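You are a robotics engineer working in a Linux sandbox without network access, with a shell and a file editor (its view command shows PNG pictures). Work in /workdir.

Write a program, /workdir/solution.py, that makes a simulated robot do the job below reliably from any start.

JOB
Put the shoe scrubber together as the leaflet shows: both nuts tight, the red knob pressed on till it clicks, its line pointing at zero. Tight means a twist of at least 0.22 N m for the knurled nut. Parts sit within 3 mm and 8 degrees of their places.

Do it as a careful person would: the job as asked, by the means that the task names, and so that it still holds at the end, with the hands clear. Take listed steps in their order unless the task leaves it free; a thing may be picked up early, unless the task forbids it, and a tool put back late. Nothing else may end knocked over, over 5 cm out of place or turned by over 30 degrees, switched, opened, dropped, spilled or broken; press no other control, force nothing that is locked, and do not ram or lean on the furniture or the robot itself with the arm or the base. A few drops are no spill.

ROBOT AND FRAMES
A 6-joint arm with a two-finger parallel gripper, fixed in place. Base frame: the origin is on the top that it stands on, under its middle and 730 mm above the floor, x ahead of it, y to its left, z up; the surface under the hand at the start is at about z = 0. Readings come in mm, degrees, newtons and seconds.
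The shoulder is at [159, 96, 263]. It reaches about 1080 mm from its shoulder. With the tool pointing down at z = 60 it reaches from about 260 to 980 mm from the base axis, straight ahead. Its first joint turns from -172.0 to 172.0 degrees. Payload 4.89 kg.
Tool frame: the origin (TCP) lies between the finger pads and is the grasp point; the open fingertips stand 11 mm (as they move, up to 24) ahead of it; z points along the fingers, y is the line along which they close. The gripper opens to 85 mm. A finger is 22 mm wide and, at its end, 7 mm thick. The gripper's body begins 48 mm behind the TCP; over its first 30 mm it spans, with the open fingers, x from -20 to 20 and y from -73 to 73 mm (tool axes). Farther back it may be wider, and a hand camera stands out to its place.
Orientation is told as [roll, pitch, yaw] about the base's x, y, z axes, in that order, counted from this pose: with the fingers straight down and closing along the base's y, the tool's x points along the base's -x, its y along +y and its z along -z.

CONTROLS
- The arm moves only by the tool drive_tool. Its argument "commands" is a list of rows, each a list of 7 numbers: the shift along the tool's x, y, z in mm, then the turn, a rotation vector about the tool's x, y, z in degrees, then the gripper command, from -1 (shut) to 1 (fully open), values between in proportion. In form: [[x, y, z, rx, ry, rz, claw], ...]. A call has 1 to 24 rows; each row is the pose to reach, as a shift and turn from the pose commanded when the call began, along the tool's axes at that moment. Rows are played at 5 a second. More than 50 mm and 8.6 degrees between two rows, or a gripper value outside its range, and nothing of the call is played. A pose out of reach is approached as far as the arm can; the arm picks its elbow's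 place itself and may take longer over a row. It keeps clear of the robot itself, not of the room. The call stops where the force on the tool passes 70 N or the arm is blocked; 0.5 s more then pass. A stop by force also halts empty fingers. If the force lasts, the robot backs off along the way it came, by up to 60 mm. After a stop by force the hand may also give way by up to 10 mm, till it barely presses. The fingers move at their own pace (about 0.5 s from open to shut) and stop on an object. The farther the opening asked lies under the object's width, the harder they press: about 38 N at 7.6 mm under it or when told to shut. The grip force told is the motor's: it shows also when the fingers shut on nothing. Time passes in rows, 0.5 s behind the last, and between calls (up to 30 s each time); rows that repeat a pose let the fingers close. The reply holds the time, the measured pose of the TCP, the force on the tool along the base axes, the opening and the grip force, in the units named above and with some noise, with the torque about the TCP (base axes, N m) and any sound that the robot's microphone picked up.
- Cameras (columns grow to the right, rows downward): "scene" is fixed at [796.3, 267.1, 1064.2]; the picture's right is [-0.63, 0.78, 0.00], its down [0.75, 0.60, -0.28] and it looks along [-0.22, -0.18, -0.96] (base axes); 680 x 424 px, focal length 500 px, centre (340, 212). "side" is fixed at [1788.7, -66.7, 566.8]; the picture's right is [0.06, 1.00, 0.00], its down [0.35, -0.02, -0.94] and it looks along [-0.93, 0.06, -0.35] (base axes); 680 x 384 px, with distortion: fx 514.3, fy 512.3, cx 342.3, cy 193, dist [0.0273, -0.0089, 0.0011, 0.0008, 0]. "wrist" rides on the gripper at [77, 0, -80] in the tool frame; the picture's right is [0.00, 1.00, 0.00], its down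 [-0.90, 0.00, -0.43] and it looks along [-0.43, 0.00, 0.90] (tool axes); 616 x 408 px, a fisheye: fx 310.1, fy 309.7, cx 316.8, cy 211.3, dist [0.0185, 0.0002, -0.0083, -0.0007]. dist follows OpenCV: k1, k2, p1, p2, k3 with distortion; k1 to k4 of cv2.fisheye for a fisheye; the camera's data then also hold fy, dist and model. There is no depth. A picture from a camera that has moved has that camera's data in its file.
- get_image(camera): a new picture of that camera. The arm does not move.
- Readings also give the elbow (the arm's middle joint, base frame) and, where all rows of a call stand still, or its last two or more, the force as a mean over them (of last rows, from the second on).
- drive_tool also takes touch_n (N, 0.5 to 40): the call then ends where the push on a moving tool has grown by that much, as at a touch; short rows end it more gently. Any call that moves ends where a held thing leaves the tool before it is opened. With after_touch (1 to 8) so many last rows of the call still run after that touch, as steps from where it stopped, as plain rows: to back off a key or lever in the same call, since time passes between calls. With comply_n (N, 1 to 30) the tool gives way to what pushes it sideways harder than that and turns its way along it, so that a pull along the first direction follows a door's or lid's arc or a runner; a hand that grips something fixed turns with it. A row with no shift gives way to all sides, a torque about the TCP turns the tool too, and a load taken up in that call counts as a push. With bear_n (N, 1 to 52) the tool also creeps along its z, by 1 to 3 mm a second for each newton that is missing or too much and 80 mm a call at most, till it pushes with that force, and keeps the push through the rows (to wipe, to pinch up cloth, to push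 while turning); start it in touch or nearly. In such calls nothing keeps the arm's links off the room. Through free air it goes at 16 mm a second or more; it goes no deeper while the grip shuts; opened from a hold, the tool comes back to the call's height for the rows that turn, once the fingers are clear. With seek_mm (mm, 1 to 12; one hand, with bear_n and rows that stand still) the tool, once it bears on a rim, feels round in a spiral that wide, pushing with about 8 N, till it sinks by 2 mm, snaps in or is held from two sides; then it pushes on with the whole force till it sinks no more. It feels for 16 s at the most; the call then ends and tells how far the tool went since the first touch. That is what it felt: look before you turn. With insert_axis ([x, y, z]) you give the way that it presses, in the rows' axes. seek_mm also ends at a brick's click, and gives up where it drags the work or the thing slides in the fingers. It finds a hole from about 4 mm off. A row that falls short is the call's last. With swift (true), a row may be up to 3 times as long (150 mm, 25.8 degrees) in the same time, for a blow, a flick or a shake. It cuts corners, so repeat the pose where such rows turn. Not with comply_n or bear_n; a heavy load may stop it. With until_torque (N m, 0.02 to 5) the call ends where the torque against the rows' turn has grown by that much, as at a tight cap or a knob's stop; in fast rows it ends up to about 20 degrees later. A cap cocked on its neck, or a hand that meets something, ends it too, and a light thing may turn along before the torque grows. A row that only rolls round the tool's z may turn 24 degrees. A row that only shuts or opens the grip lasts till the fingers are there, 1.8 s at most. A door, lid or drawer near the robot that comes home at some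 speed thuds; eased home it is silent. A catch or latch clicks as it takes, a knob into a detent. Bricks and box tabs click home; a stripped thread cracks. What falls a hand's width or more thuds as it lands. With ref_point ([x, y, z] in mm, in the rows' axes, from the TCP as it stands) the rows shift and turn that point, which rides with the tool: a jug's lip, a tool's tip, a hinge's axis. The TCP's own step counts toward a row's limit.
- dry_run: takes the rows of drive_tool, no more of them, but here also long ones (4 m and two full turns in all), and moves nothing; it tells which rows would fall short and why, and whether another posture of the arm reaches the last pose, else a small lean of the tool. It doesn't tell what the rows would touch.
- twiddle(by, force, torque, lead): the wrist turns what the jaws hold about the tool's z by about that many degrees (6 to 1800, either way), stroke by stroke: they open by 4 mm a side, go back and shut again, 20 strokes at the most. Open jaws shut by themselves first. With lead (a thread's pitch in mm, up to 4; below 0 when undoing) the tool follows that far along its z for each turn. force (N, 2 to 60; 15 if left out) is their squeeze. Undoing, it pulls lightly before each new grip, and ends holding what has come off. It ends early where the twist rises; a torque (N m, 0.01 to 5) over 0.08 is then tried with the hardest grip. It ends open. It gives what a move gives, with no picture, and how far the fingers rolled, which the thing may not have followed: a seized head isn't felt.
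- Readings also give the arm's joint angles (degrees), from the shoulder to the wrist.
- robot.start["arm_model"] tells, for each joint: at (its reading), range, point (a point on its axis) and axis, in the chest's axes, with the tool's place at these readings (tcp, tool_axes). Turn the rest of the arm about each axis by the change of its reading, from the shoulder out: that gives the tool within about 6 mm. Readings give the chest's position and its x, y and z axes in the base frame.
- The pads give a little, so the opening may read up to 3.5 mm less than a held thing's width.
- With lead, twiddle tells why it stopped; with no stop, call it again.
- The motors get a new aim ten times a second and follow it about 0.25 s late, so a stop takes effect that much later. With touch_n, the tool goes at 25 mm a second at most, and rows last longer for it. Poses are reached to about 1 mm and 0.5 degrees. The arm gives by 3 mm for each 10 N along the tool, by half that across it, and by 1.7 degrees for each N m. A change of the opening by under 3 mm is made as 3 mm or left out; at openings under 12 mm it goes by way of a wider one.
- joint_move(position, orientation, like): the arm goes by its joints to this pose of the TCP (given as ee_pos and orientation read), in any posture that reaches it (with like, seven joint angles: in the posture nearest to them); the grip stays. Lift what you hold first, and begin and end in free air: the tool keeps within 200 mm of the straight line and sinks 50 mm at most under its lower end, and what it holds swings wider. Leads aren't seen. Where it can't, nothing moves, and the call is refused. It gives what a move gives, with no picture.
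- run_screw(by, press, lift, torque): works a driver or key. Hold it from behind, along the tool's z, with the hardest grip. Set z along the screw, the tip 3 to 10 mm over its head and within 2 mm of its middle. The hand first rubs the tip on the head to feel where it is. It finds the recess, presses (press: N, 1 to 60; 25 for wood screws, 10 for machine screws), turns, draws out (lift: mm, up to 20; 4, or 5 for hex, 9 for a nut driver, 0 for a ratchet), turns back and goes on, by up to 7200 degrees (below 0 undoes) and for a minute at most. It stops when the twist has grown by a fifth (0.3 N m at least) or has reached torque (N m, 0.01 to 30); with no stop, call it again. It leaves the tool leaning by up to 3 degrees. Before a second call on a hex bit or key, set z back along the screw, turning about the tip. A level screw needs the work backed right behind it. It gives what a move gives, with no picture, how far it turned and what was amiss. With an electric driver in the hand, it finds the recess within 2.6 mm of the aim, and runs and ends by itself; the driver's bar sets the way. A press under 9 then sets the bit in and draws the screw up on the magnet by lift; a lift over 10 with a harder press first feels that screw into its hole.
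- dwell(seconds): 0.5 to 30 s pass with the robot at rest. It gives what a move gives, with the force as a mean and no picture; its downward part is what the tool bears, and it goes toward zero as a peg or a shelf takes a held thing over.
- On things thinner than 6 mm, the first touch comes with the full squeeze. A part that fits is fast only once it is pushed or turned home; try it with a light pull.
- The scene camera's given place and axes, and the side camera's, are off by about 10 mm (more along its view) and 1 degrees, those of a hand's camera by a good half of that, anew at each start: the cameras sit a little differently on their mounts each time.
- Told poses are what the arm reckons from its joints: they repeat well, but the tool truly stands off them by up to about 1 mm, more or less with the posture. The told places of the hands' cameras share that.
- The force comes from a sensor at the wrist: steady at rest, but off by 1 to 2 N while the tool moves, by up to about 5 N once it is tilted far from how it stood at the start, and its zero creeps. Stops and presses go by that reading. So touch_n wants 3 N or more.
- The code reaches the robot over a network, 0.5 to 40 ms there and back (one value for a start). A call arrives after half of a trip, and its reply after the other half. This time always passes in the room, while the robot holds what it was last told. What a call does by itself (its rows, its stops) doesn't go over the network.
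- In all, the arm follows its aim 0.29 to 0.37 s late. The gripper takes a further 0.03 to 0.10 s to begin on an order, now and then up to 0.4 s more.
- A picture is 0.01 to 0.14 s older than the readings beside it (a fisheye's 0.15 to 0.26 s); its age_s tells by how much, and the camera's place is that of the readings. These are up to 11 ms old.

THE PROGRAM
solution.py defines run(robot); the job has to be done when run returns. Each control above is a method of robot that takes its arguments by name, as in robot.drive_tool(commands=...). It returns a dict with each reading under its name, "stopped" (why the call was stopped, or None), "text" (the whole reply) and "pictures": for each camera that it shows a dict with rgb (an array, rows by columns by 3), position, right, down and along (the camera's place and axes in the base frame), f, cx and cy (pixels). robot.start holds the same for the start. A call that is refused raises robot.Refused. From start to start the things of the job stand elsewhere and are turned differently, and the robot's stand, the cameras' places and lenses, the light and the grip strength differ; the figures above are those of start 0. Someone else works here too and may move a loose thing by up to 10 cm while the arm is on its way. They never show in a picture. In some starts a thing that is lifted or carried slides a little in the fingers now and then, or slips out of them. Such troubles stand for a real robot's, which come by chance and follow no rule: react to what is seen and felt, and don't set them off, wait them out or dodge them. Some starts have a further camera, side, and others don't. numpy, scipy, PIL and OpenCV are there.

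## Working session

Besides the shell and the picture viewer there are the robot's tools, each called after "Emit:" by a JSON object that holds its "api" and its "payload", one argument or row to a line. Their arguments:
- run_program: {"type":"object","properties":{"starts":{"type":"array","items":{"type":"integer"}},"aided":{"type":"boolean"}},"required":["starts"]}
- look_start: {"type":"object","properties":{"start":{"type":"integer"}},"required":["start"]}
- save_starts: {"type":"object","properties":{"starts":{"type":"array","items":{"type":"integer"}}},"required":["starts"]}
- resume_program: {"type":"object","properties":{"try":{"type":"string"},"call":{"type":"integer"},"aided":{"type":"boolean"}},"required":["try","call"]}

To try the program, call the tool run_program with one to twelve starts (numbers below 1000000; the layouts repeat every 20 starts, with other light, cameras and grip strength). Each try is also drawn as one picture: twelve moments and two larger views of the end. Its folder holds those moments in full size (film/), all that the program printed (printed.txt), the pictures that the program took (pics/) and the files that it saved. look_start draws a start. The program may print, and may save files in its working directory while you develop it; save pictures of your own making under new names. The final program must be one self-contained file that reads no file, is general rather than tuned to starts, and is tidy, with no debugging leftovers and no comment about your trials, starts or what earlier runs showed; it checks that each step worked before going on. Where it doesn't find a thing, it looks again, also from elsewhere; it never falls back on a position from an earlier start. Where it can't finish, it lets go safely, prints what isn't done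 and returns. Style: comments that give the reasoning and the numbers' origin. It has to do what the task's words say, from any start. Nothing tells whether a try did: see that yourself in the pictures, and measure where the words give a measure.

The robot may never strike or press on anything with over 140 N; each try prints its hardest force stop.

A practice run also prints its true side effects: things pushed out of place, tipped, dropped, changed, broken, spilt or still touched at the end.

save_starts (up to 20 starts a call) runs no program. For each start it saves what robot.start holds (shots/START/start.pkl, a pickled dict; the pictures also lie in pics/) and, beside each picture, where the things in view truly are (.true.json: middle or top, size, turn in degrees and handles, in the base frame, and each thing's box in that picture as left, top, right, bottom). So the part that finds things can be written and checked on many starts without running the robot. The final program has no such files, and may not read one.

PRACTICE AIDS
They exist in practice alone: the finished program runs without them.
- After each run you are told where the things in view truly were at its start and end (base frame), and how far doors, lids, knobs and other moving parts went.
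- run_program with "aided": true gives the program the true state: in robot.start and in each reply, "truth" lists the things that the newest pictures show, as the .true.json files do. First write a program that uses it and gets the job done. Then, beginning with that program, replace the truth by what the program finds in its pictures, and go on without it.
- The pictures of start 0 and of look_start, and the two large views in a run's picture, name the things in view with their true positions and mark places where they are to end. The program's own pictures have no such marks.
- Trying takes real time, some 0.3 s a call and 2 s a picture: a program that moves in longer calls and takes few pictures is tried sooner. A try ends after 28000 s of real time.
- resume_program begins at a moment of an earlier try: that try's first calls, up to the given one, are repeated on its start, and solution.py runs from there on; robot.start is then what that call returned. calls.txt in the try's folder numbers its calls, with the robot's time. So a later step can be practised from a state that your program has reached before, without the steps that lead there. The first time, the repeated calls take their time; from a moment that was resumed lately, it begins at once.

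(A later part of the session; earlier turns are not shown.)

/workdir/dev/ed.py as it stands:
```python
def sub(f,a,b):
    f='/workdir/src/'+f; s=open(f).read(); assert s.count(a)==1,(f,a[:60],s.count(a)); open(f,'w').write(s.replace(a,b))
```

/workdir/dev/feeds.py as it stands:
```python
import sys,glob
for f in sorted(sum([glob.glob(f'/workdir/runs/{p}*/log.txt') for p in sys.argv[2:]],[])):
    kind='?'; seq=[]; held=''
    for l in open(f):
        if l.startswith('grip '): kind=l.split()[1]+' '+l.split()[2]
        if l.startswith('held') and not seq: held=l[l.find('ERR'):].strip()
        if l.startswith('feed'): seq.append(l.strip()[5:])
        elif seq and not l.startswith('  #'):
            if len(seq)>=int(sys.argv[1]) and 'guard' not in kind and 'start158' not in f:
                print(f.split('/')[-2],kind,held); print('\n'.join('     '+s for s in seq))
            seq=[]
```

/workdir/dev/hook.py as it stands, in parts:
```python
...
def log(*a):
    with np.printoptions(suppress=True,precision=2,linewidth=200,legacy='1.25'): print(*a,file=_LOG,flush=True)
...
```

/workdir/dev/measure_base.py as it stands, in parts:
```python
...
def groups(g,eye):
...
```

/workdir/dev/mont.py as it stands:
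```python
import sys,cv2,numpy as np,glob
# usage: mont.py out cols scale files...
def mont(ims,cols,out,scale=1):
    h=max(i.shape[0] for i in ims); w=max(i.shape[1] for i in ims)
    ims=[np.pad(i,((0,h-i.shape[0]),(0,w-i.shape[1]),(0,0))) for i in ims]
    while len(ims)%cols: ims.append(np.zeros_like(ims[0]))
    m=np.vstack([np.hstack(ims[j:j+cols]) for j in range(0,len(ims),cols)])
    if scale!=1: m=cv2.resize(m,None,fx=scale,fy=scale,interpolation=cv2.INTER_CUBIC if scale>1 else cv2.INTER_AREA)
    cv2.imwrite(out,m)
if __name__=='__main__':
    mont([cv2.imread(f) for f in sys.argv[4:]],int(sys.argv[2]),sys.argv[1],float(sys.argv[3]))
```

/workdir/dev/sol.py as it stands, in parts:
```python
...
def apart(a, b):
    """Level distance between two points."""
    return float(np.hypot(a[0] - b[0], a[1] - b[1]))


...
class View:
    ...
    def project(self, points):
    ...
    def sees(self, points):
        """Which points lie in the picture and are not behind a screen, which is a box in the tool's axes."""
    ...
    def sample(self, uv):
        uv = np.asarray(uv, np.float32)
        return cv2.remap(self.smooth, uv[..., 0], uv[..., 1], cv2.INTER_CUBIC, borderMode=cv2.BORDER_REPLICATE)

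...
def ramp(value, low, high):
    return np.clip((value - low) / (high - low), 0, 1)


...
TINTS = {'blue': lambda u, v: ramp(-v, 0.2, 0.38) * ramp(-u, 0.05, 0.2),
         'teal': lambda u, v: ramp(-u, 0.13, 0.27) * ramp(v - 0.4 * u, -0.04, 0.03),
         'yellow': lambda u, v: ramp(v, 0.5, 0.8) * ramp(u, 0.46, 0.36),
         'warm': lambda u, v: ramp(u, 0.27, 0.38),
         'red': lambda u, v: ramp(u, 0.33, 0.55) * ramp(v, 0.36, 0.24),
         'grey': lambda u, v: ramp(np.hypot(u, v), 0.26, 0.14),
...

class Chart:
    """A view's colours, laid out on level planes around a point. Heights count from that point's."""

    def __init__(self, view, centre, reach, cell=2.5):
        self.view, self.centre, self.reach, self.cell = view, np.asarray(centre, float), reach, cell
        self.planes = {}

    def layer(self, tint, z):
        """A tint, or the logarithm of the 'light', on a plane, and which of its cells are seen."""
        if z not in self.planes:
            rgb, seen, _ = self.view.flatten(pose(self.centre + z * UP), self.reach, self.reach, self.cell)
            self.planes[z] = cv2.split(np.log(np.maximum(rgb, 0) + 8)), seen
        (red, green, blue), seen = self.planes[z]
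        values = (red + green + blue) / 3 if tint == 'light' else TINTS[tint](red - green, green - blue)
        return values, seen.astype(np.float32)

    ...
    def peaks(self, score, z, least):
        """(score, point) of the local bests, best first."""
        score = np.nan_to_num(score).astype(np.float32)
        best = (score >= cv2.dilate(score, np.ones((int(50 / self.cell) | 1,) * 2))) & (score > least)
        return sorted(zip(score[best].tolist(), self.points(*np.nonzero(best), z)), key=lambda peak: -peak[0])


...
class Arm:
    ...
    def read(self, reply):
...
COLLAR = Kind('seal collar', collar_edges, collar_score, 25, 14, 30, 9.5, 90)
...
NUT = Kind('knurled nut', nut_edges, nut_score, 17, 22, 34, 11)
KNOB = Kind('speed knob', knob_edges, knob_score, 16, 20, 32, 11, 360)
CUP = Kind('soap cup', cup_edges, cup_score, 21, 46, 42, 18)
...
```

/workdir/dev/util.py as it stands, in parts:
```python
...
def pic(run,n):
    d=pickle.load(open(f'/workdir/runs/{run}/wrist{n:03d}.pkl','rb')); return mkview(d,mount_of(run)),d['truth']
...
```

Emit:
{"api": "run_program", "payload": {
  "starts": [179,201,209,251,211,229,260,228,213,225],
  "aided": true
}}

```text
start 179: the program ran to its end; ended at 919 s after 451 calls; force stops 0; side effects: none; picture: runs/037_start179/film.png
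truly, at the start (base frame, mm): scrubber base middle [625.0, 72.0, 82.0], turned -58.0 degrees; seal collar middle [418.0, 195.0, 11.0], turned 145.0 degrees; blue brush disc middle [855.0, -270.0, 17.0], turned 146.0 degrees; yellow brush disc middle [854.0, -123.0, 17.0], turned 126.0 degrees; white brush disc middle [338.0, 139.0, 17.0], turned 155.0 degrees; seal collar middle [471.0, 248.0, 11.0], turned 120.0 degrees; blue brush disc middle [263.0, 214.0, 17.0], turned 120.0 degrees; yellow brush disc middle [781.0, -194.0, 17.0], turned 139.0 degrees; white brush disc middle [928.0, -199.0, 17.0], turned 112.0 degrees; splash guard middle [752.0, -296.0, 59.0], turned 134.0 degrees; soap cup middle [317.0, 296.0, 27.0], turned 135.0 degrees; knurled nut middle [367.0, 246.0, 15.0], turned 135.0 degrees; knurled nut middle [433.0, 317.0, 15.0], turned -52.0 degrees; speed knob middle [384.0, 468.0, 10.0], turned -72.0 degrees
truly, at the end (base frame, mm): scrubber base middle [624.0, 72.0, 82.0], turned -57.0 degrees; blue brush disc middle [559.0, 149.0, 85.0], turned -146.0 degrees; yellow brush disc middle [629.0, 39.0, 111.0], turned 121.0 degrees; white brush disc middle [629.0, 39.0, 137.0], turned 123.0 degrees; seal collar middle [629.0, 39.0, 65.0], turned 121.0 degrees; blue brush disc middle [629.0, 39.0, 85.0], turned 122.0 degrees; yellow brush disc middle [559.0, 148.0, 111.0], turned -147.0 degrees; white brush disc middle [559.0, 149.0, 137.0], turned 124.0 degrees; splash guard middle [752.0, -296.0, 59.0], turned 134.0 degrees; soap cup middle [317.0, 296.0, 27.0], turned 135.0 degrees; knurled nut middle [559.0, 149.0, 161.0], turned 138.0 degrees; knurled nut middle [433.0, 317.0, 15.0], turned -52.0 degrees; speed knob middle [384.0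, 468.0, 10.0], turned -72.0 degrees; shoe scrubber leaflet middle [374.0, -164.0, 133.0], turned 138.0 degrees
Stopped, as no knurled nut was found. Not done: knurled nut, splash guard, speed knob, soap cup.

start 201: the program ran to its end; ended at 1098 s after 515 calls; force stops 0; side effects: none; picture: runs/037_start201/film.png
truly, at the start (base frame, mm): scrubber base middle [609.0, 43.0, 82.0], turned 126.0 degrees; seal collar middle [418.0, 194.0, 11.0], turned 145.0 degrees; blue brush disc middle [843.0, -251.0, 17.0], turned 150.0 degrees; yellow brush disc middle [833.0, -104.0, 17.0], turned 130.0 degrees; white brush disc middle [338.0, 138.0, 17.0], turned 155.0 degrees; seal collar middle [471.0, 247.0, 11.0], turned 120.0 degrees; blue brush disc middle [263.0, 213.0, 17.0], turned 120.0 degrees; yellow brush disc middle [765.0, -179.0, 17.0], turned 143.0 degrees; white brush disc middle [912.0, -175.0, 17.0], turned 116.0 degrees; splash guard middle [742.0, -283.0, 59.0], turned 138.0 degrees; soap cup middle [316.0, 295.0, 27.0], turned 135.0 degrees; knurled nut middle [367.0, 245.0, 15.0], turned 135.0 degrees; knurled nut middle [420.0, 298.0, 15.0], turned 135.0 degrees; speed knob middle [349.0, 430.0, 10.0], turned 66.0 degrees; dark parts tray middle [355.0, 231.0, 6.0], turned 135.0 degrees
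truly, at the end (base frame, mm): scrubber base middle [609.0, 43.0, 82.0], turned 125.0 degrees; seal collar middle [678.0, -30.0, 65.0], turned 35.0 degrees; blue brush disc middle [603.0, 76.0, 85.0], turned -145.0 degrees; yellow brush disc middle [603.0, 75.0, 111.0], turned 126.0 degrees; white brush disc middle [679.0, -31.0, 137.0], turned 126.0 degrees; seal collar middle [603.0, 75.0, 65.0], turned 127.0 degrees; blue brush disc middle [679.0, -31.0, 85.0], turned 35.0 degrees; yellow brush disc middle [678.0, -31.0, 111.0], turned 125.0 degrees; white brush disc middle [603.0, 75.0, 137.0], turned 125.0 degrees; splash guard middle [578.0, -22.0, 113.0], turned 125.0 degrees; soap cup middle [503.0, 119.0, 81.0], turned 49.0 degrees; knurled nut middle [678.0, -31.0, 161.0], turned 133.0 degrees; knurled nut middle [603.0, 75.0, 161.0], turned 90.0 degrees; speed knob middle [569.0, 167.0, 70.0], turned 125.0 degrees; shoe scrubber leaflet middle [357.0, -168.0, 133.0], turned 136.0 degrees
Attempt 1: the blue brush disc is not where it was.
The shoe scrubber is put together.

start 209: the program ran to its end; ended at 1099 s after 486 calls; force stops 0; side effects: none; picture: runs/037_start209/film.png
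truly, at the start (base frame, mm): scrubber base middle [337.0, 43.0, 82.0], turned 96.0 degrees; seal collar middle [328.0, -210.0, 11.0], turned -89.0 degrees; blue brush disc middle [321.0, 429.0, 17.0], turned -74.0 degrees; yellow brush disc middle [226.0, 316.0, 17.0], turned -94.0 degrees; white brush disc middle [420.0, -241.0, 17.0], turned -79.0 degrees; seal collar middle [254.0, -198.0, 11.0], turned -114.0 degrees; blue brush disc middle [404.0, -346.0, 17.0], turned -114.0 degrees; yellow brush disc middle [328.0, 323.0, 17.0], turned -81.0 degrees; white brush disc middle [219.0, 422.0, 17.0], turned -108.0 degrees; splash guard middle [416.0, 382.0, 59.0], turned -86.0 degrees; soap cup middle [306.0, -351.0, 27.0], turned -99.0 degrees; knurled nut middle [317.0, -281.0, 15.0], turned -99.0 degrees; knurled nut middle [221.0, -277.0, 15.0], turned -130.0 degrees; speed knob middle [230.0, -353.0, 14.0], turned -164.0 degrees; shoe scrubber leaflet middle [633.0, -1.0, 133.0], turned -82.0 degrees; pink t-shirt middle [649.0, 413.0, 46.0], its own corners (two of the hem, then the upper outer ends) [[747.0, 371.0, 2.0], [715.0, 390.0, 2.0], [746.0, 453.0, 31.0], [744.0, 439.0, 4.0]], the middle of its top edge [590.0, 435.0, 79.0], 12% lying open
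truly, at the end (base frame, mm): scrubber base middle [336.0, 43.0, 82.0], turned 96.0 degrees; seal collar middle [360.0, -55.0, 65.0], turned -84.0 degrees; blue brush disc middle [347.0, 75.0, 85.0], turned -176.0 degrees; yellow brush disc middle [360.0, -55.0, 111.0], turned -175.0 degrees; white brush disc middle [360.0, -55.0, 137.0], turned -86.0 degrees; seal collar middle [347.0, 74.0, 65.0], turned -85.0 degrees; blue brush disc middle [360.0, -55.0, 85.0], turned -85.0 degrees; yellow brush disc middle [347.0, 74.0, 111.0], turned -85.0 degrees; white brush disc middle [347.0, 75.0, 137.0], turned -172.0 degrees; splash guard middle [278.0, 2.0, 113.0], turned -85.0 degrees; soap cup middle [282.0, 163.0, 81.0], turned -94.0 degrees; knurled nut middle [360.0, -55.0, 161.0], turned -77.0 degrees; knurled nut middle [347.0, 74.0, 161.0], turned -68.0 degrees; speed knob middle [364.0, 171.0, 70.0], turned 95.0 degrees; shoe scrubber leaflet middle [633.0, -1.0, 133.0], turned -82.0 degrees
The shoe scrubber is put together.

start 251: the program ran to its end; ended at 1102 s after 503 calls; force stops 0; side effects: none; picture: runs/037_start251/film.png
truly, at the start (base frame, mm): scrubber base middle [477.0, 455.0, 82.0], turned -86.0 degrees; seal collar middle [260.0, 433.0, 11.0], turned -170.0 degrees; blue brush disc middle [860.0, 412.0, 17.0], turned -175.0 degrees; yellow brush disc middle [767.0, 526.0, 17.0], turned 165.0 degrees; white brush disc middle [243.0, 337.0, 17.0], turned -160.0 degrees; seal collar middle [260.0, 508.0, 11.0], turned 165.0 degrees; blue brush disc middle [137.0, 337.0, 17.0], turned 165.0 degrees; yellow brush disc middle [755.0, 424.0, 17.0], turned 178.0 degrees; white brush disc middle [872.0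, 513.0, 17.0], turned 151.0 degrees; splash guard middle [797.0, 327.0, 59.0], turned 173.0 degrees; soap cup middle [117.0, 433.0, 27.0], turned 180.0 degrees; knurled nut middle [188.0, 433.0, 15.0], turned 180.0 degrees; knurled nut middle [189.0, 528.0, 15.0], turned 144.0 degrees; speed knob middle [53.0, 607.0, 10.0], turned -67.0 degrees; shoe scrubber leaflet middle [422.0, 138.0, 133.0], turned 179.0 degrees
truly, at the end (base frame, mm): scrubber base middle [476.0, 455.0, 82.0], turned -86.0 degrees; seal collar middle [455.0, 554.0, 65.0], turned -175.0 degrees; blue brush disc middle [464.0, 424.0, 85.0], turned -176.0 degrees; yellow brush disc middle [464.0, 424.0, 111.0], turned -176.0 degrees; white brush disc middle [455.0, 554.0, 137.0], turned -176.0 degrees; seal collar middle [464.0, 424.0, 65.0], turned -175.0 degrees; blue brush disc middle [455.0, 554.0, 85.0], turned -176.0 degrees; yellow brush disc middle [454.0, 554.0, 111.0], turned -176.0 degrees; white brush disc middle [464.0, 425.0, 137.0], turned -176.0 degrees; splash guard middle [535.0, 494.0, 113.0], turned -86.0 degrees; soap cup middle [527.0, 335.0, 81.0], turned -145.0 degrees; knurled nut middle [464.0, 424.0, 161.0], turned 166.0 degrees; knurled nut middle [455.0, 554.0, 161.0], turned 116.0 degrees; speed knob middle [445.0, 329.0, 70.0], turned -86.0 degrees; shoe scrubber leaflet middle [422.0, 138.0, 133.0], turned 179.0 degrees; dark parts tray middle [190.0, 415.0, 6.0], turned 180.0 degrees
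The shoe scrubber is put together.

start 211: the program ran to its end; ended at 1116 s after 519 calls; force stops 0; side effects: none; picture: runs/037_start211/film.png
truly, at the start (base frame, mm): scrubber base middle [477.0, 455.0, 82.0], turned -86.0 degrees; seal collar middle [260.0, 433.0, 11.0], turned -170.0 degrees; blue brush disc middle [860.0, 412.0, 17.0], turned -175.0 degrees; yellow brush disc middle [767.0, 526.0, 17.0], turned 165.0 degrees; white brush disc middle [243.0, 337.0, 17.0], turned -160.0 degrees; seal collar middle [260.0, 508.0, 11.0], turned 165.0 degrees; blue brush disc middle [137.0, 337.0, 17.0], turned 165.0 degrees; yellow brush disc middle [755.0, 424.0, 17.0], turned 178.0 degrees; white brush disc middle [872.0, 513.0, 17.0], turned 151.0 degrees; splash guard middle [797.0, 327.0, 59.0], turned 173.0 degrees; soap cup middle [117.0, 433.0, 27.0], turned 180.0 degrees; knurled nut middle [188.0, 433.0, 15.0], turned 180.0 degrees; knurled nut middle [189.0, 528.0, 15.0], turned 144.0 degrees; speed knob middle [53.0, 607.0, 10.0], turned -67.0 degrees; shoe scrubber leaflet middle [422.0, 138.0, 133.0], turned 179.0 degrees
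truly, at the end (base frame, mm): scrubber base middle [476.0, 455.0, 82.0], turned -86.0 degrees; seal collar middle [464.0, 425.0, 65.0], turned 94.0 degrees; blue brush disc middle [464.0, 424.0, 85.0], turned -176.0 degrees; yellow brush disc middle [464.0, 424.0, 111.0], turned -176.0 degrees; white brush disc middle [455.0, 554.0, 137.0], turned -176.0 degrees; seal collar middle [455.0, 554.0, 65.0], turned -179.0 degrees; blue brush disc middle [455.0, 554.0, 85.0], turned -176.0 degrees; yellow brush disc middle [455.0, 554.0, 111.0], turned -176.0 degrees; white brush disc middle [464.0, 424.0, 137.0], turned -176.0 degrees; splash guard middle [535.0, 494.0, 113.0], turned -86.0 degrees; soap cup middle [527.0, 334.0, 81.0], turned -145.0 degrees; knurled nut middle [464.0, 424.0, 161.0], turned 170.0 degrees; knurled nut middle [455.0, 554.0, 161.0], turned 126.0 degrees; speed knob middle [445.0, 329.0, 70.0], turned -86.0 degrees; shoe scrubber leaflet middle [422.0, 138.0, 133.0], turned 179.0 degrees; dark parts tray middle [190.0, 415.0, 6.0], turned 180.0 degrees
Attempt 1: the seal collar is not where it was.
The shoe scrubber is put together.

start 229: the program ran to its end; ended at 1163 s after 538 calls; force stops 0; side effects: none; picture: runs/037_start229/film.png
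truly, at the start (base frame, mm): scrubber base middle [337.0, 43.0, 82.0], turned 96.0 degrees; seal collar middle [328.0, -210.0, 11.0], turned -89.0 degrees; blue brush disc middle [321.0, 429.0, 17.0], turned -74.0 degrees; yellow brush disc middle [226.0, 316.0, 17.0], turned -94.0 degrees; white brush disc middle [420.0, -241.0, 17.0], turned -79.0 degrees; seal collar middle [254.0, -198.0, 11.0], turned -114.0 degrees; blue brush disc middle [404.0, -346.0, 17.0], turned -114.0 degrees; yellow brush disc middle [328.0, 323.0, 17.0], turned -81.0 degrees; white brush disc middle [219.0, 422.0, 17.0], turned -108.0 degrees; splash guard middle [416.0, 382.0, 59.0], turned -86.0 degrees; soap cup middle [306.0, -351.0, 27.0], turned -99.0 degrees; knurled nut middle [317.0, -281.0, 15.0], turned -99.0 degrees; knurled nut middle [221.0, -277.0, 15.0], turned -130.0 degrees; speed knob middle [230.0, -353.0, 14.0], turned -164.0 degrees; pink t-shirt middle [649.0, 413.0, 46.0], its own corners (two of the hem, then the upper outer ends) [[747.0, 371.0, 2.0], [715.0, 390.0, 2.0], [746.0, 453.0, 31.0], [744.0, 439.0, 4.0]], the middle of its top edge [590.0, 435.0, 79.0], 12% lying open; dark brush tray middle [304.0, 374.0, 9.0], turned -86.0 degrees
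truly, at the end (base frame, mm): scrubber base middle [336.0, 43.0, 82.0], turned 96.0 degrees; blue brush disc middle [346.0, 74.0, 85.0], turned -85.0 degrees; yellow brush disc middle [360.0, -55.0, 111.0], turned -175.0 degrees; white brush disc middle [359.0, -55.0, 137.0], turned -85.0 degrees; seal collar middle [347.0, 74.0, 65.0], turned -85.0 degrees; blue brush disc middle [359.0, -55.0, 85.0], turned -85.0 degrees; yellow brush disc middle [347.0, 74.0, 111.0], turned -84.0 degrees; white brush disc middle [347.0, 75.0, 137.0], turned -174.0 degrees; splash guard middle [277.0, 3.0, 113.0], turned -84.0 degrees; soap cup middle [281.0, 163.0, 81.0], turned -93.0 degrees; knurled nut middle [359.0, -55.0, 161.0], turned -88.0 degrees; knurled nut middle [347.0, 75.0, 161.0], turned -58.0 degrees; speed knob middle [363.0, 171.0, 70.0], turned 96.0 degrees; shoe scrubber leaflet middle [633.0, -1.0, 133.0], turned -82.0 degrees
Attempt 1: the seal collar is not where it was.
Attempt 1: the part slipped out of the fingers.
The shoe scrubber is put together.

start 260: the program ran to its end; ended at 1143 s after 532 calls; force stops 0; side effects: none; picture: runs/037_start260/film.png
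truly, at the start (base frame, mm): scrubber base middle [565.0, 65.0, 82.0], turned 59.0 degrees; seal collar middle [402.0, 192.0, 11.0], turned 135.0 degrees; blue brush disc middle [819.0, -223.0, 17.0], turned 150.0 degrees; yellow brush disc middle [809.0, -76.0, 17.0], turned 130.0 degrees; white brush disc middle [314.0, 151.0, 17.0], turned 145.0 degrees; seal collar middle [475.0, 234.0, 11.0], turned -11.0 degrees; blue brush disc middle [253.0, 238.0, 17.0], turned 110.0 degrees; yellow brush disc middle [740.0, -152.0, 17.0], turned 143.0 degrees; white brush disc middle [887.0, -147.0, 17.0], turned 116.0 degrees; splash guard middle [718.0, -256.0, 59.0], turned 138.0 degrees; soap cup middle [321.0, 309.0, 27.0], turned 125.0 degrees; knurled nut middle [361.0, 251.0, 15.0], turned 125.0 degrees; knurled nut middle [416.0, 339.0, 15.0], turned 62.0 degrees; speed knob middle [376.0, 420.0, 10.0], turned 152.0 degrees; dark parts tray middle [348.0, 239.0, 6.0], turned 125.0 degrees; shoe scrubber leaflet middle [337.0, -171.0, 133.0], turned 141.0 degrees
truly, at the end (base frame, mm): scrubber base middle [564.0, 66.0, 82.0], turned 59.0 degrees; blue brush disc middle [591.0, 84.0, 85.0], turned 149.0 degrees; yellow brush disc middle [591.0, 84.0, 111.0], turned 149.0 degrees; white brush disc middle [524.0, -27.0, 137.0], turned 150.0 degrees; blue brush disc middle [524.0, -27.0, 85.0], turned 63.0 degrees; yellow brush disc middle [524.0, -27.0, 111.0], turned 147.0 degrees; white brush disc middle [591.0, 84.0, 137.0], turned 147.0 degrees; splash guard middle [493.0, 67.0, 113.0], turned -121.0 degrees; soap cup middle [593.0, 194.0, 81.0], turned -11.0 degrees; knurled nut middle [524.0, -27.0, 161.0], turned 126.0 degrees; knurled nut middle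 [591.0, 84.0, 161.0], turned 23.0 degrees; speed knob middle [662.0, 151.0, 70.0], turned 60.0 degrees; shoe scrubber leaflet middle [337.0, -171.0, 133.0], turned 141.0 degrees; dark parts tray middle [348.0, 239.0, 6.0], turned 125.0 degrees
Attempt 1: the white brush disc is not where it was.
The shoe scrubber is put together.

start 228: the program ran to its end; ended at 1092 s after 496 calls; force stops 0; side effects: none; picture: runs/037_start228/film.png
truly, at the start (base frame, mm): scrubber base middle [608.0, 19.0, 82.0], turned 62.0 degrees; seal collar middle [401.0, 197.0, 11.0], turned 148.0 degrees; blue brush disc middle [847.0, -273.0, 17.0], turned 139.0 degrees; yellow brush disc middle [866.0, -128.0, 17.0], turned 119.0 degrees; white brush disc middle [324.0, 137.0, 17.0], turned 158.0 degrees; seal collar middle [452.0, 252.0, 11.0], turned 123.0 degrees; blue brush disc middle [246.0, 209.0, 17.0], turned 123.0 degrees; yellow brush disc middle [784.0, -188.0, 17.0], turned 132.0 degrees; white brush disc middle [929.0, -213.0, 17.0], turned 105.0 degrees; splash guard middle [742.0, -286.0, 59.0], turned 127.0 degrees; soap cup middle [296.0, 293.0, 27.0], turned 138.0 degrees; knurled nut middle [348.0, 245.0, 15.0], turned 138.0 degrees; knurled nut middle [535.0, 427.0, 11.0], turned 81.0 degrees; speed knob middle [455.0, 405.0, 10.0], turned 57.0 degrees; shoe scrubber leaflet middle [330.0, -189.0, 133.0], turned 123.0 degrees; dark brush tray middle [832.0, -219.0, 9.0], turned 127.0 degrees
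truly, at the end (base frame, mm): scrubber base middle [607.0, 19.0, 82.0], turned 62.0 degrees; seal collar middle [573.0, -76.0, 65.0], turned 152.0 degrees; blue brush disc middle [634.0, 39.0, 85.0], turned 153.0 degrees; yellow brush disc middle [634.0, 39.0, 111.0], turned 152.0 degrees; white brush disc middle [573.0, -76.0, 137.0], turned 151.0 degrees; seal collar middle [634.0, 39.0, 65.0], turned 63.0 degrees; blue brush disc middle [573.0, -76.0, 85.0], turned 62.0 degrees; yellow brush disc middle [573.0, -75.0, 111.0], turned 153.0 degrees; white brush disc middle [634.0, 39.0, 137.0], turned 151.0 degrees; splash guard middle [536.0, 18.0, 113.0], turned -118.0 degrees; soap cup middle [629.0, 149.0, 81.0], turned 4.0 degrees; knurled nut middle [573.0, -76.0, 161.0], turned 14.0 degrees; knurled nut middle [634.0, 39.0, 161.0], turned 23.0 degrees; speed knob middle [701.0, 110.0, 70.0], turned 59.0 degrees; shoe scrubber leaflet middle [330.0, -189.0, 133.0], turned 123.0 degrees
The shoe scrubber is put together.

start 213: the program ran to its end; ended at 1073 s after 505 calls; force stops 0; side effects: none; picture: runs/037_start213/film.png
truly, at the start (base frame, mm): scrubber base middle [309.0, -438.0, 82.0], turned -162.0 degrees; seal collar middle [318.0, -730.0, 11.0], turned -90.0 degrees; blue brush disc middle [321.0, -107.0, 17.0], turned -72.0 degrees; yellow brush disc middle [231.0, -223.0, 17.0], turned -92.0 degrees; white brush disc middle [410.0, -763.0, 17.0], turned -80.0 degrees; seal collar middle [244.0, -717.0, 11.0], turned -115.0 degrees; blue brush disc middle [392.0, -867.0, 17.0], turned -115.0 degrees; yellow brush disc middle [332.0, -213.0, 17.0], turned -79.0 degrees; white brush disc middle [220.0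, -118.0, 17.0], turned -106.0 degrees; splash guard middle [418.0, -150.0, 59.0], turned -84.0 degrees; soap cup middle [294.0, -871.0, 27.0], turned -100.0 degrees; knurled nut middle [306.0, -801.0, 15.0], turned -100.0 degrees; knurled nut middle [232.0, -788.0, 15.0], turned -100.0 degrees; speed knob middle [204.0, -870.0, 14.0], turned 59.0 degrees; shoe scrubber leaflet middle [645.0, -500.0, 133.0], turned -96.0 degrees; dark brush tray middle [307.0, -162.0, 9.0], turned -84.0 degrees
truly, at the end (base frame, mm): scrubber base middle [309.0, -436.0, 82.0], turned -162.0 degrees; seal collar middle [276.0, -432.0, 65.0], turned -72.0 degrees; blue brush disc middle [276.0, -432.0, 85.0], turned -73.0 degrees; yellow brush disc middle [276.0, -432.0, 111.0], turned -72.0 degrees; white brush disc middle [400.0, -393.0, 137.0], turned -75.0 degrees; seal collar middle [400.0, -393.0, 65.0], turned -164.0 degrees; blue brush disc middle [400.0, -393.0, 85.0], turned -70.0 degrees; yellow brush disc middle [400.0, -393.0, 111.0], turned -72.0 degrees; white brush disc middle [276.0, -433.0, 137.0], turned -163.0 degrees; splash guard middle [361.0, -485.0, 113.0], turned 18.0 degrees; soap cup middle [203.0, -514.0, 81.0], turned 8.0 degrees; knurled nut middle [276.0, -432.0, 161.0], turned -126.0 degrees; knurled nut middle [400.0, -393.0, 161.0], turned -84.0 degrees; speed knob middle [178.0, -436.0, 70.0], turned -162.0 degrees; shoe scrubber leaflet middle [645.0, -500.0, 133.0], turned -96.0 degrees; dark brush tray middle [307.0, -162.0, 9.0], turned -84.0 degrees
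Attempt 1: the seal collar is not where it was.
The shoe scrubber is put together.

start 225: the program ran to its end; ended at 1127 s after 528 calls; force stops 0; side effects: none; picture: runs/037_start225/film.png
truly, at the start (base frame, mm): scrubber base middle [615.0, 11.0, 82.0], turned -159.0 degrees; seal collar middle [418.0, 195.0, 11.0], turned 145.0 degrees; blue brush disc middle [875.0, -270.0, 17.0], turned 157.0 degrees; yellow brush disc middle [848.0, -126.0, 17.0], turned 137.0 degrees; white brush disc middle [338.0, 139.0, 17.0], turned 155.0 degrees; seal collar middle [487.0, 247.0, 11.0], turned 74.0 degrees; blue brush disc middle [263.0, 214.0, 17.0], turned 120.0 degrees; yellow brush disc middle [789.0, -209.0, 17.0], turned 150.0 degrees; white brush disc middle [934.0, -187.0, 17.0], turned 123.0 degrees; splash guard middle [779.0, -315.0, 59.0], turned 145.0 degrees; soap cup middle [317.0, 296.0, 27.0], turned 135.0 degrees; knurled nut middle [367.0, 246.0, 15.0], turned 135.0 degrees; knurled nut middle [415.0, 348.0, 15.0], turned -14.0 degrees; speed knob middle [313.0, 395.0, 10.0], turned -42.0 degrees; shoe scrubber leaflet middle [360.0, -164.0, 133.0], turned 135.0 degrees
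truly, at the end (base frame, mm): scrubber base middle [615.0, 12.0, 82.0], turned -159.0 degrees; seal collar middle [703.0, 61.0, 65.0], turned 109.0 degrees; blue brush disc middle [582.0, 14.0, 85.0], turned -68.0 degrees; yellow brush disc middle [581.0, 14.0, 111.0], turned 110.0 degrees; white brush disc middle [581.0, 14.0, 137.0], turned 109.0 degrees; seal collar middle [581.0, 15.0, 65.0], turned 21.0 degrees; blue brush disc middle [703.0, 61.0, 85.0], turned 109.0 degrees; yellow brush disc middle [703.0, 60.0, 111.0], turned -159.0 degrees; white brush disc middle [703.0, 61.0, 137.0], turned 110.0 degrees; splash guard middle [670.0, -33.0, 113.0], turned -159.0 degrees; soap cup middle [514.0, -71.0, 81.0], turned 127.0 degrees; knurled nut middle [582.0, 14.0, 161.0], turned 135.0 degrees; knurled nut middle [703.0, 61.0, 161.0], turned -58.0 degrees; speed knob middle [484.0, 5.0, 70.0], turned -160.0 degrees; shoe scrubber leaflet middle [360.0, -164.0, 133.0], turned 135.0 degrees
Attempt 1: the blue brush disc is not where it was.
The shoe scrubber is put together.
```

```bash
cd /workdir; grep -n "seen knurled\|seen speed\|seen soap\|seen seal\|^grip \|^seated kn" runs/037_start179/log.txt | cut -c1-170 | tail -60
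```

```text
40:  seen seal collar 0.69 [416.92 195.69] fit [416.98 194.5   18.23] 0.93 ERR [-1.  -0.5  0.2] yaw 1 tilt 0
41:  seen seal collar 0.42 [374.42 -69.31] fit [375.4  -75.    17.55] 0.28 ERR [ -42.6 -270.    -0.5] yaw -9 tilt 0
42:  seen seal collar 0.32 [364.42 228.19] fit [363.53 222.66  14.8 ] 0.26 ERR [-54.5  27.7  -3.2] yaw 6 tilt 0
46:grip seal collar 1 15 0 10
52:grip seal collar 1 15 0 10
102:  seen seal collar 0.38 [380.64 -67.45] fit [379.68 -71.88  14.25] 0.3 ERR [-180.3 -220.9  -57.8] yaw 16 tilt 0
108:  seen seal collar 0.67 [469.61 247.99] fit [470.54 247.89  16.55] 0.92 ERR [-0.5 -0.1 -1.4] yaw -1 tilt 0
109:  seen seal collar 0.43 [379.61 -77.01] fit [378.08 -83.3   15.7 ] 0.3 ERR [-181.9 -232.3  -56.3] yaw -32 tilt 0
110:  seen seal collar 0.33 [ 494.61 -182.01] fit [ 492.06 -186.16   15.05] 0.46 ERR [ -67.9 -335.2  -57. ] yaw -0 tilt 0
112:grip seal collar 3 330 0 10
118:grip seal collar 3 330 0 10
174:grip blue brush disc 2 300 0 10
180:grip blue brush disc 2 300 0 10
224:  seen knurled nut 0.53 [364.8  244.12] fit [366.63 245.81  25.11] 0.72 ERR [-0.4 -0.2 -0.9] yaw 0 tilt 0
229:grip blue brush disc 2 15 0 10
235:grip blue brush disc 2 0 0 10
278:grip yellow brush disc 2 300 0 10
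284:grip yellow brush disc 2 315 0 10
333:grip yellow brush disc 1 345 0 10
339:grip yellow brush disc 1 345 0 10
379:  seen seal collar 0.34 [848.02 -66.47] fit [849.09 -70.24  17.99] 0.17 ERR [ 220.1 -109.2  -54. ] yaw 2 tilt 0
382:grip white brush disc 0 345 0 10
388:grip white brush disc 1 345 0 10
460:  seen soap cup 0.33 [315.01 296.35] fit [314.75 296.05  47.29] 0.53 ERR [-2.2  0.1 -2.7] yaw 0 tilt 0
462:  seen seal collar 0.51 [380.01 -83.65] fit [379.55 -87.32  17.34] 0.26 ERR [-249.5 -126.3  -54.7] yaw 16 tilt 0
463:  seen seal collar 0.4 [202.51 213.85] fit [201.82 207.86  16.58] 0.17 ERR [-358.2   58.9  -55.4] yaw -43 tilt 0
465:grip white brush disc 1 15 0 10
471:grip white brush disc 1 15 0 10
525:  seen soap cup 0.61 [316.76 294.06] fit [316.22 295.68  48.01] 0.56 ERR [-0.8 -0.3 -2. ] yaw 0 tilt 0
526:  seen knurled nut 0.61 [366.76 244.06] fit [366.83 246.02  24.65] 0.88 ERR [-0.2  0.  -1.3] yaw 0 tilt 0
527:  seen knurled nut 0.35 [321.76   9.06] fit [321.42   5.17  24.28] 0.15 ERR [ -45.6 -240.8   -1.7] yaw 0 tilt 0
528:  seen seal collar 0.37 [371.76 384.06] fit [371.84 380.54  15.9 ] 0.17 ERR [-257.2  341.5  -56.1] yaw 12 tilt 0
531:grip knurled nut 2 345 0 10
537:grip knurled nut 2 345 0 10
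593:seated knurled nut [-0.23 -0.32  0.23 -0.  ] 0.69 52 ERR [-0.6  0.1 -0.1] yaw 0 tilt 0
628:  seen seal collar 0.4 [370.6  383.47] fit [370.15 381.27  16.95] 0.23 ERR [-258.8  342.3  -55. ] yaw 12 tilt 0
629:  seen seal collar 0.32 [450.6  303.47] fit [450.97 300.86  16.07] 0.22 ERR [-178.   261.9  -55.9] yaw 24 tilt 0
634:  seen soap cup 0.73 [316.81 294.76] fit [316.19 295.55  47.57] 0.56 ERR [-0.8 -0.5 -2.4] yaw 0 tilt 0
635:  seen seal collar 0.48 [379.31 -77.74] fit [378.88 -82.82  17.42] 0.27 ERR [-250.1 -121.8  -54.6] yaw 16 tilt 0
636:  seen seal collar 0.37 [204.31 217.26] fit [205.08 216.11  16.61] 0.21 ERR [-423.9  177.1  -55.4] yaw 18 tilt 0
637:  seen seal collar 0.31 [446.81 307.26] fit [447.31 303.74  18.32] 0.27 ERR [-181.7  264.7  -53.7] yaw 5 tilt 0
649:  seen seal collar 0.44 [856.81 -67.74] fit [858.01 -71.57  17.3 ] 0.24 ERR [ 229.  -110.6  -54.7] yaw 14 tilt 0
650:  seen seal collar 0.43 [ 811.81 -367.74] fit [ 809.79 -374.63   12.7 ] 0.4 ERR [ 180.8 -413.6  -59.3] yaw 12 tilt 0
651:  seen seal collar 0.32 [ 681.81 -237.74] fit [ 680.95 -242.74   15.34] 0.2 ERR [  52.  -281.7  -56.7] yaw 13 tilt 0
667:  seen soap cup 0.54 [314.95 294.76] fit [315.53 295.52  48.14] 0.54 ERR [-1.5 -0.5 -1.9] yaw 0 tilt 0
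668:  seen seal collar 0.39 [384.95 -87.74] fit [385.16 -90.42  15.54] 0.31 ERR [-243.8 -129.4  -56.5] yaw 15 tilt 0
680:  seen seal collar 0.34 [293.5   -2.42] fit [294.53  -6.48  17.02] 0.17 ERR [-264.5 -154.5  -55. ] yaw 18 tilt 0
695:  seen seal collar 0.3 [ 801.81 -362.74] fit [ 802.6  -368.48   15.06] 0.34 ERR [ 173.6 -407.5  -56.9] yaw 14 tilt 0
711:  seen seal collar 0.3 [847.32 -67.74] fit [848.18 -70.59  16.88] 0.12 ERR [ 219.2 -109.6  -55.1] yaw 12 tilt 0
```

```bash
cd /workdir/dev; python3 stats.py 037 | grep -v "^tighten" | cut -c1-220; python3 feeds.py 6 037
```

```text
037_start179 felt 149.38664809339147 150.0
037_start179 felt 149.18661106199187 150.0
037_start201 TROUBLE the blue brush disc is not where it was
037_start201 felt 81.25734664054127 80.0
037_start211 TROUBLE the seal collar is not where it was
037_start211 felt 150.08672215624713 150.0
037_start211 felt 150.28731465367773 150.0
037_start213 TROUBLE the seal collar is not where it was
037_start225 TROUBLE the blue brush disc is not where it was
037_start225 felt 80.55745741158711 80.0
037_start228 felt 80.85760510635238 80.0
037_start229 TROUBLE the seal collar is not where it was
037_start229 TROUBLE the part slipped out of the fingers
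037_start251 felt 80.95745741158711 80.0
037_start260 TROUBLE the white brush disc is not where it was
037_start260 felt 81.25734664054126 80.0
seal collar | seated n 20 share [0.67 0.71 0.76] dz [-1.   -0.42  0.33] | feeds [1, 1, 2, 2, 5, 10] of 20
     held share [0.62 0.78] xy [0.83 1.31] z [-1.2  0.1  0.7] yaw [ 3. 12.] | measure share [0.4  0.72] [0.03 0.68] z 0.0
blue brush | seated n 21 share [0.5  0.64 0.72] dz [-1.01 -0.22  0.37] | feeds [1, 1, 1, 2, 2, 2] of 20
     held share [0.65 0.74] xy [0.91 1.57] z [-1.1  -0.3   0.82] yaw [1. 6.] | measure share [0.51 0.67] [0.25 0.61] z -0.6499999999999999
yellow brush | seated n 22 share [0.46 0.59 0.76] dz [-1.31 -0.32  0.75] | feeds [2, 2, 2, 2, 2, 4] of 20
     held share [0.68 0.85] xy [0.84 1.44] z [-1.41 -0.65  0.6 ] yaw [2.1 5. ] | measure share [0.65 0.69] [0.59 0.64] z -0.8
white brush | seated n 29 share [0.25 0.34 0.53] dz [-1.41 -0.36  0.87] | feeds [1, 2, 2, 4, 4, 5] of 20
     held share [0.65 0.75] xy [0.84 1.57] z [-1.3  -0.25  1.11] yaw [2. 3.] | measure share [0.49 0.64] [0.3  0.62] z -0.30000000000000004
knurled nut | seated n 19 share [0.69 0.79 0.83] dz [-1.47 -0.54  0.23] | feeds [1, 1, 1, 1, 1, 2] of 19
     held share [0.91 0.96] xy [0.81 1.4 ] z [-0.64 -0.1   0.6 ] yaw [0. 0.] | measure share [0.76 0.79] [0.77 0.79] z -0.3
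splash guard | seated n 22 share [0.04 0.25 0.61] dz [-2.09 -0.66  2.8 ] | feeds [1, 1, 1, 1, 1, 1] of 9
     held share [0.35 0.59] xy [1.12 3.34] z [-1.24 -0.6  -0.1 ] yaw [1. 1.] | measure share [0.72 0.75] [0.72 0.74] z -0.8
speed knob | seated n 9 share [0.75 0.8  0.89] dz [-0.72 -0.18  0.33] | feeds [1, 1, 1, 1, 2, 6] of 9
     held share [0.86 0.91] xy [1.   1.64] z [-0.14  0.6   1.04] yaw [2.8 5. ] | measure share [0.81 0.86] [0.82 0.86] z 0.75
soap cup | seated n 9 share [0.93 0.95 0.96] dz [-0.43  0.29  0.76] | feeds [1, 1, 1, 1, 2, 4] of 9
     held share [0.84 0.86] xy [0.63 1.5 ] z [-0.84 -0.2   0.74] yaw [0. 0.] | measure share [0.78 0.85] [0.84 0.88] z -0.4
037_start251 speed knob ERR [-1.2  0.1  0.8] yaw -2 tilt 1
     [ 0.  -0.8  0. ] [ 0.31 -0.34 85.76  0.37] True
     [ 0.46 -0.11  0.  ] [ 0.37 -0.14 86.36 -0.03] True
     [ 1.76 -0.11  0.  ] [ 0.83 -0.12 86.16 -0.03] True
     [-0.84 -0.11  0.  ] [-0.4   0.01 86.26 -0.03] True
     [0.46 1.19 0.  ] [ 1.12  1.17 87.66 -0.03] True
     [ 0.46 -1.41  0.  ] [ 0.27 -0.56 82.46 -0.03] True
037_start260 seal collar ERR [-0.1  0.8  0.5] yaw -0 tilt 0
     [0. 0. 0.] [  1.06   0.39 156.14   0.24] True
     [1.59 0.59 0.  ] [  1.25   0.5  156.03  -0.06] True
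     [2.89 0.59 0.  ] [  2.01   0.65 156.64  -0.06] True
     [0.29 0.59 0.  ] [  1.15   0.49 156.04  -0.06] True
     [1.59 1.89 0.  ] [  1.98   1.52 156.73   0.24] True
     [ 1.59 -0.71  0.  ] [  1.38  -0.38 155.94  -0.26] True
     [1.59 0.59 5.  ] [  1.73   0.61 156.13   4.84] True
     [ 1.59  0.59 -5.  ] [  1.64   0.74 155.94  -4.56] True
     [3.15 2.14 0.  ] [  1.75   1.8  156.73  -0.06] True
     [ 0.04 -0.97  0.  ] [  0.34  -0.34 149.84  -0.16] False
```

```bash
cd /workdir/dev; sed -n 620,640p ../runs/037_start179/log.txt | grep "PIC\|drive" | cut -c1-110; cat > w3.py <<'E'
from util import *
run='037_start179'
L=open(f'/workdir/runs/{run}/log.txt').read().splitlines()
ns=[int(l.split('wrist')[1]) for l in L[520:640] if 'PIC wrist' in l]
print(ns)
ims=[]
for n in ns[-4:]:
    v,T=pic(run,n); ims.append(v.rgb[...,::-1].copy())
    for name in (NUT.name,KNOB.name,CUP.name):
        for t in T:
            if t['name']==name:
                p=np.array([*t['centre'][:2],t['centre'][2]+t['size'][2]/2]); 
                if name==CUP.name: p=p+[0,0,-10]
                uv=v.project(p); 
                if v.sees(p[None])[0]:
                    c=v.sample(uv[None,None]+np.array([[[0,0],[3,0],[-3,0],[0,3],[0,-3]]]))[0]; lg=np.log(c+8)
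                    print(n,name,t['centre'],np.median(c,0),'u,v',np.median(lg[:,0]-lg[:,1]).round(2),np.median(lg[:,1]-lg[:,2]).round(2))
mont(ims,2,'../tmp/w.png')
E
python3 w3.py
```

```text
  #401 drive 9  t 820.3 [525.0, 131.2, 330.0] [-0.3, -0.2, 5.0] F [-1.02, -0.87, -0.16] Tz -0.01 w 85.0 0.0 j 
  #402 PIC wrist112
  #403 drive 9  t 822.9 [515.4, 220.8, 330.7] [0.1, -0.1, 5.0] F [-0.85, -0.6, -0.37] Tz -0.01 w 85.0 0.0 j 10
  #404 PIC wrist113
  #405 drive 13  t 828.1 [418.7, 29.3, 330.6] [0.0, 24.3, -11.9] F [-1.23, -1.44, -0.03] Tz -0.07 w 85.0 0.0 j
  #406 PIC wrist114
  #407 drive 10  t 830.8 [404.2, 123.2, 329.7] [0.0, 24.3, -11.9] F [-1.17, -1.29, 0.3] Tz -0.08 w 85.0 0.0 j 
  #408 PIC wrist115
  #409 drive 16  t 837.1 [414.4, -148.0, 330.8] [0.0, 24.0, -35.7] F [-0.96, -1.57, 0.08] Tz -0.07 w 85.0 0.1 
  #410 PIC wrist116
  #411 drive 10  t 839.8 [467.3, -75.4, 330.3] [0.2, 15.5, -36.1] F [-0.84, -1.34, 0.08] Tz -0.07 w 85.0 0.0 j
[96, 97, 98, 99, 100, 101, 102, 103, 104, 106, 107, 108, 109, 110, 111, 112, 113, 114, 115, 116]
113 knurled nut [559.0, 149.0, 161.0] [254.31  96.77  89.31] u,v 0.92 0.07
113 knurled nut [433.0, 317.0, 15.0] [254.93 159.7  167.01] u,v 0.45 -0.04
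113 speed knob [384.0, 468.0, 10.0] [252.22 167.7  175.83] u,v 0.39 -0.04
114 knurled nut [433.0, 317.0, 15.0] [253.2  174.68 182.43] u,v 0.36 -0.04
114 speed knob [384.0, 468.0, 10.0] [253.72 203.99 203.44] u,v 0.17 -0.02
114 soap cup [317.0, 296.0, 27.0] [73.91 28.02  3.29] u,v 0.9 1.1
115 knurled nut [433.0, 317.0, 15.0] [253.89 159.12 165.4 ] u,v 0.45 -0.04
115 speed knob [384.0, 468.0, 10.0] [252.18 164.02 169.62] u,v 0.39 -0.03
115 soap cup [317.0, 296.0, 27.0] [103.67  59.91  46.67] u,v 0.49 0.22
116 knurled nut [559.0, 149.0, 161.0] [252.85 126.16 124.63] u,v 0.67 0.01
116 knurled nut [433.0, 317.0, 15.0] [244.46 169.77 181.59] u,v 0.34 -0.06
116 speed knob [384.0, 468.0, 10.0] [254.47 210.76 207.77] u,v 0.16 -0.03
116 soap cup [317.0, 296.0, 27.0] [98.77 36.1   2.38] u,v 0.88 1.3
```

View /workdir/tmp/w.png

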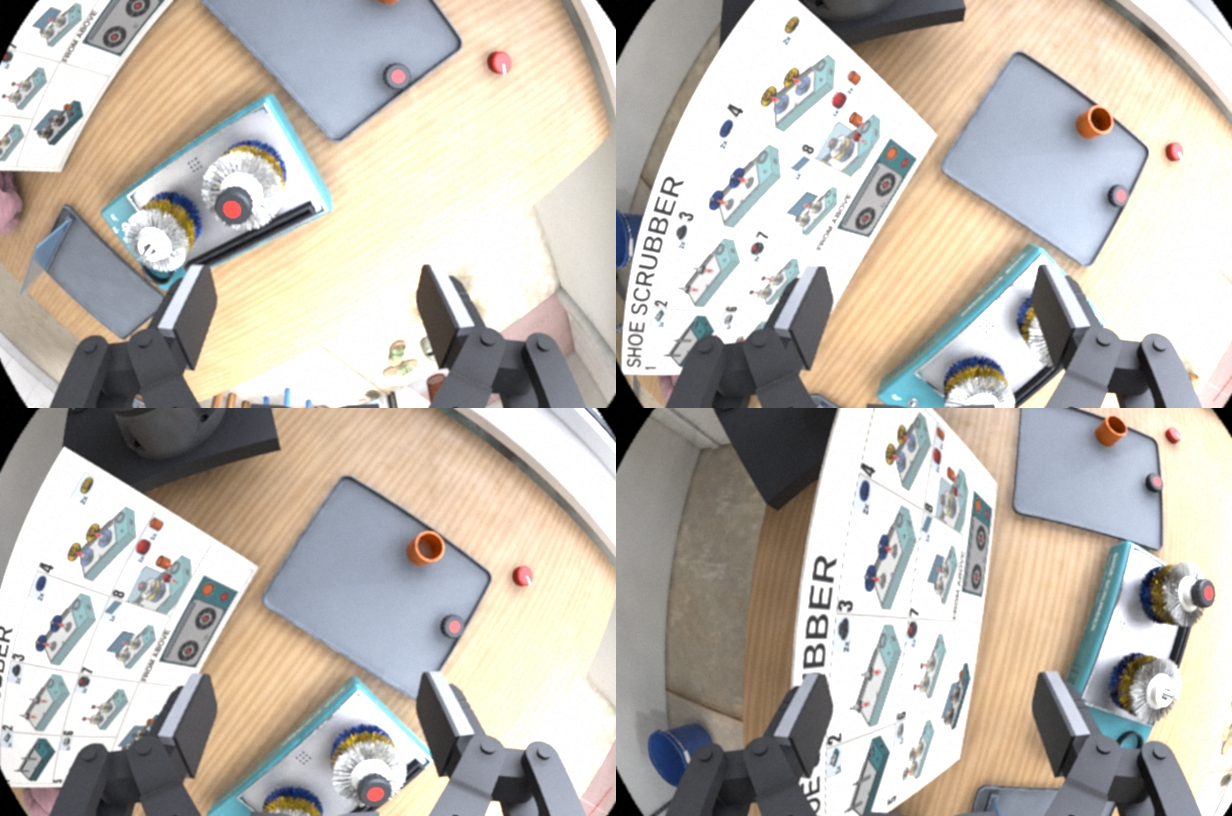

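```bash
cd /workdir/dev; python3 - <<'E'
from ed import sub
sub('e_find.py','''        values = (red + green + blue) / 3 if tint == 'light' else TINTS[tint](red - green, green - blue)
''','''        # Overexposure clips the red channel first, which leaves a red thing pink with under half of its u.
        pink = ramp(red, np.log(240), np.log(256)) * ramp(green - blue, 0.15, 0.08)
        u = (red - green) * (1 + PINK * pink)
        values = (red + green + blue) / 3 if tint == 'light' else TINTS[tint](u, green - blue)
''')
sub('e_find.py','''class Chart:''','''PINK = 1.5
class Chart:''')
E
./build.sh; cat > sv.py <<'E'
# replay survey pairs: colour scores of true parts near the spot, and false peaks
from util import *
import sol,re,collections,os
def pairs(run):
    z=0; seq=[]
    for l in open(f'/workdir/runs/{run}/log.txt'):
        m=re.search(r' t \S+ \[(\S+), (\S+), (\S+)\]',l)
        if m: at=np.array(m.groups(),float)
        if 'PIC wrist' in l: seq.append((int(l.split('wrist')[1]),at))
    out=[];i=0
    while i<len(seq)-1:
        (a,p),(b,q)=seq[i],seq[i+1]
        if b==a+1 and min(p[2],q[2])>325 and 80<apart(p,q)<100 and a>9: out.append((a,b,(p+q)/2)); i+=1
        i+=1
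    return out
if __name__=='__main__':
    runs=sorted(os.path.basename(d) for p in sys.argv[2:] for d in glob.glob('/workdir/runs/'+p))
    for val in map(float,sys.argv[1].split(',')):
        sol.PINK=val; T=collections.defaultdict(list); F=collections.Counter()
        for run in runs:
            for a,b,spot in pairs(run):
                (v,t),(w,_)=pic(run,a),pic(run,b); ch=[Chart(x,[*spot[:2],0],260) for x in (v,w)]
                for kind in (NUT,KNOB,CUP,COLLAR):
                    pk=ch[0].peaks(np.minimum(*map(kind.score,ch)),kind.height+2,0.05)
                    true=[x['centre'] for x in t if x['name']==kind.name]
                    F[kind.name]+=sum(s>.3 and all(apart(p,c)>15 for c in true) for s,p in pk)
                    for c in true:
                        if c[2]<40 and apart(c,spot)<150 and all(x.sees(np.array([c],float))[0] for x in (v,w)):
                            T[kind.name].append((max([s for s,p in pk if apart(p,c)<10],default=0),run[4:],a))
        print('PINK',val)
        for k in T: print('  ',k,len(T[k]),np.percentile([x[0] for x in T[k]],[0,5,25,50]),'false',F[k],[(round(x[0],2),*x[1:]) for x in sorted(T[k])[:3]])
E
(python3 sv.py 0,1.5,2.5 '03[67]_start179' > ../tmp/r0.txt & timeout 560 python3 sv.py 0,1.5 '037_start2*' '036_start2*' > ../tmp/r1.txt; wait); cat ../tmp/r0.txt ../tmp/r1.txt
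```

```text
PINK 0.0
   knurled nut 38 [0.   0.   0.23 0.45] false 15 [(0, 'start179', 45), (0, 'start179', 96), (0, 'start179', 245)]
   soap cup 13 [0.27 0.47 0.66 0.74] false 0 [(0.27, 'start179', 45), (0.61, 'start179', 46), (0.61, 'start179', 124)]
PINK 1.5
   knurled nut 38 [0.28 0.5  0.63 0.67] false 12 [(0.28, 'start179', 301), (0.3, 'start179', 229), (0.54, 'start179', 126)]
   soap cup 13 [0.27 0.47 0.66 0.74] false 0 [(0.27, 'start179', 45), (0.61, 'start179', 46), (0.61, 'start179', 124)]
PINK 2.5
   knurled nut 38 [0.28 0.5  0.63 0.67] false 12 [(0.28, 'start179', 301), (0.3, 'start179', 229), (0.54, 'start179', 126)]
   soap cup 13 [0.28 0.48 0.66 0.74] false 0 [(0.28, 'start179', 45), (0.61, 'start179', 46), (0.61, 'start179', 124)]
PINK 0.0
   knurled nut 115 [0.31 0.54 0.68 0.74] false 60 [(0.31, 'start205', 89), (0.37, 'start229', 92), (0.48, 'start229', 27)]
   soap cup 72 [0.   0.56 0.81 0.91] false 0 [(0, 'start209', 11), (0.52, 'start201', 29), (0.54, 'start201', 33)]
   seal collar 42 [0.73 0.76 0.89 0.93] false 128 [(0.73, 'start213', 15), (0.73, 'start225', 11), (0.75, 'start213', 11)]
   speed knob 32 [0.82 0.85 0.91 0.93] false 3 [(0.82, 'start229', 92), (0.83, 'start224', 86), (0.87, 'start229', 23)]
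PINK 1.5
   knurled nut 115 [0.31 0.55 0.68 0.74] false 60 [(0.31, 'start205', 89), (0.48, 'start229', 92), (0.5, 'start229', 27)]
   soap cup 72 [0.   0.56 0.81 0.91] false 0 [(0, 'start209', 11), (0.52, 'start201', 29), (0.54, 'start201', 33)]
   seal collar 42 [0.73 0.76 0.89 0.93] false 128 [(0.73, 'start213', 15), (0.73, 'start225', 11), (0.75, 'start213', 11)]
   speed knob 32 [0.9  0.93 0.99 1.  ] false 3 [(0.9, 'start213', 24), (0.91, 'start213', 98), (0.96, 'start205', 89)]
```

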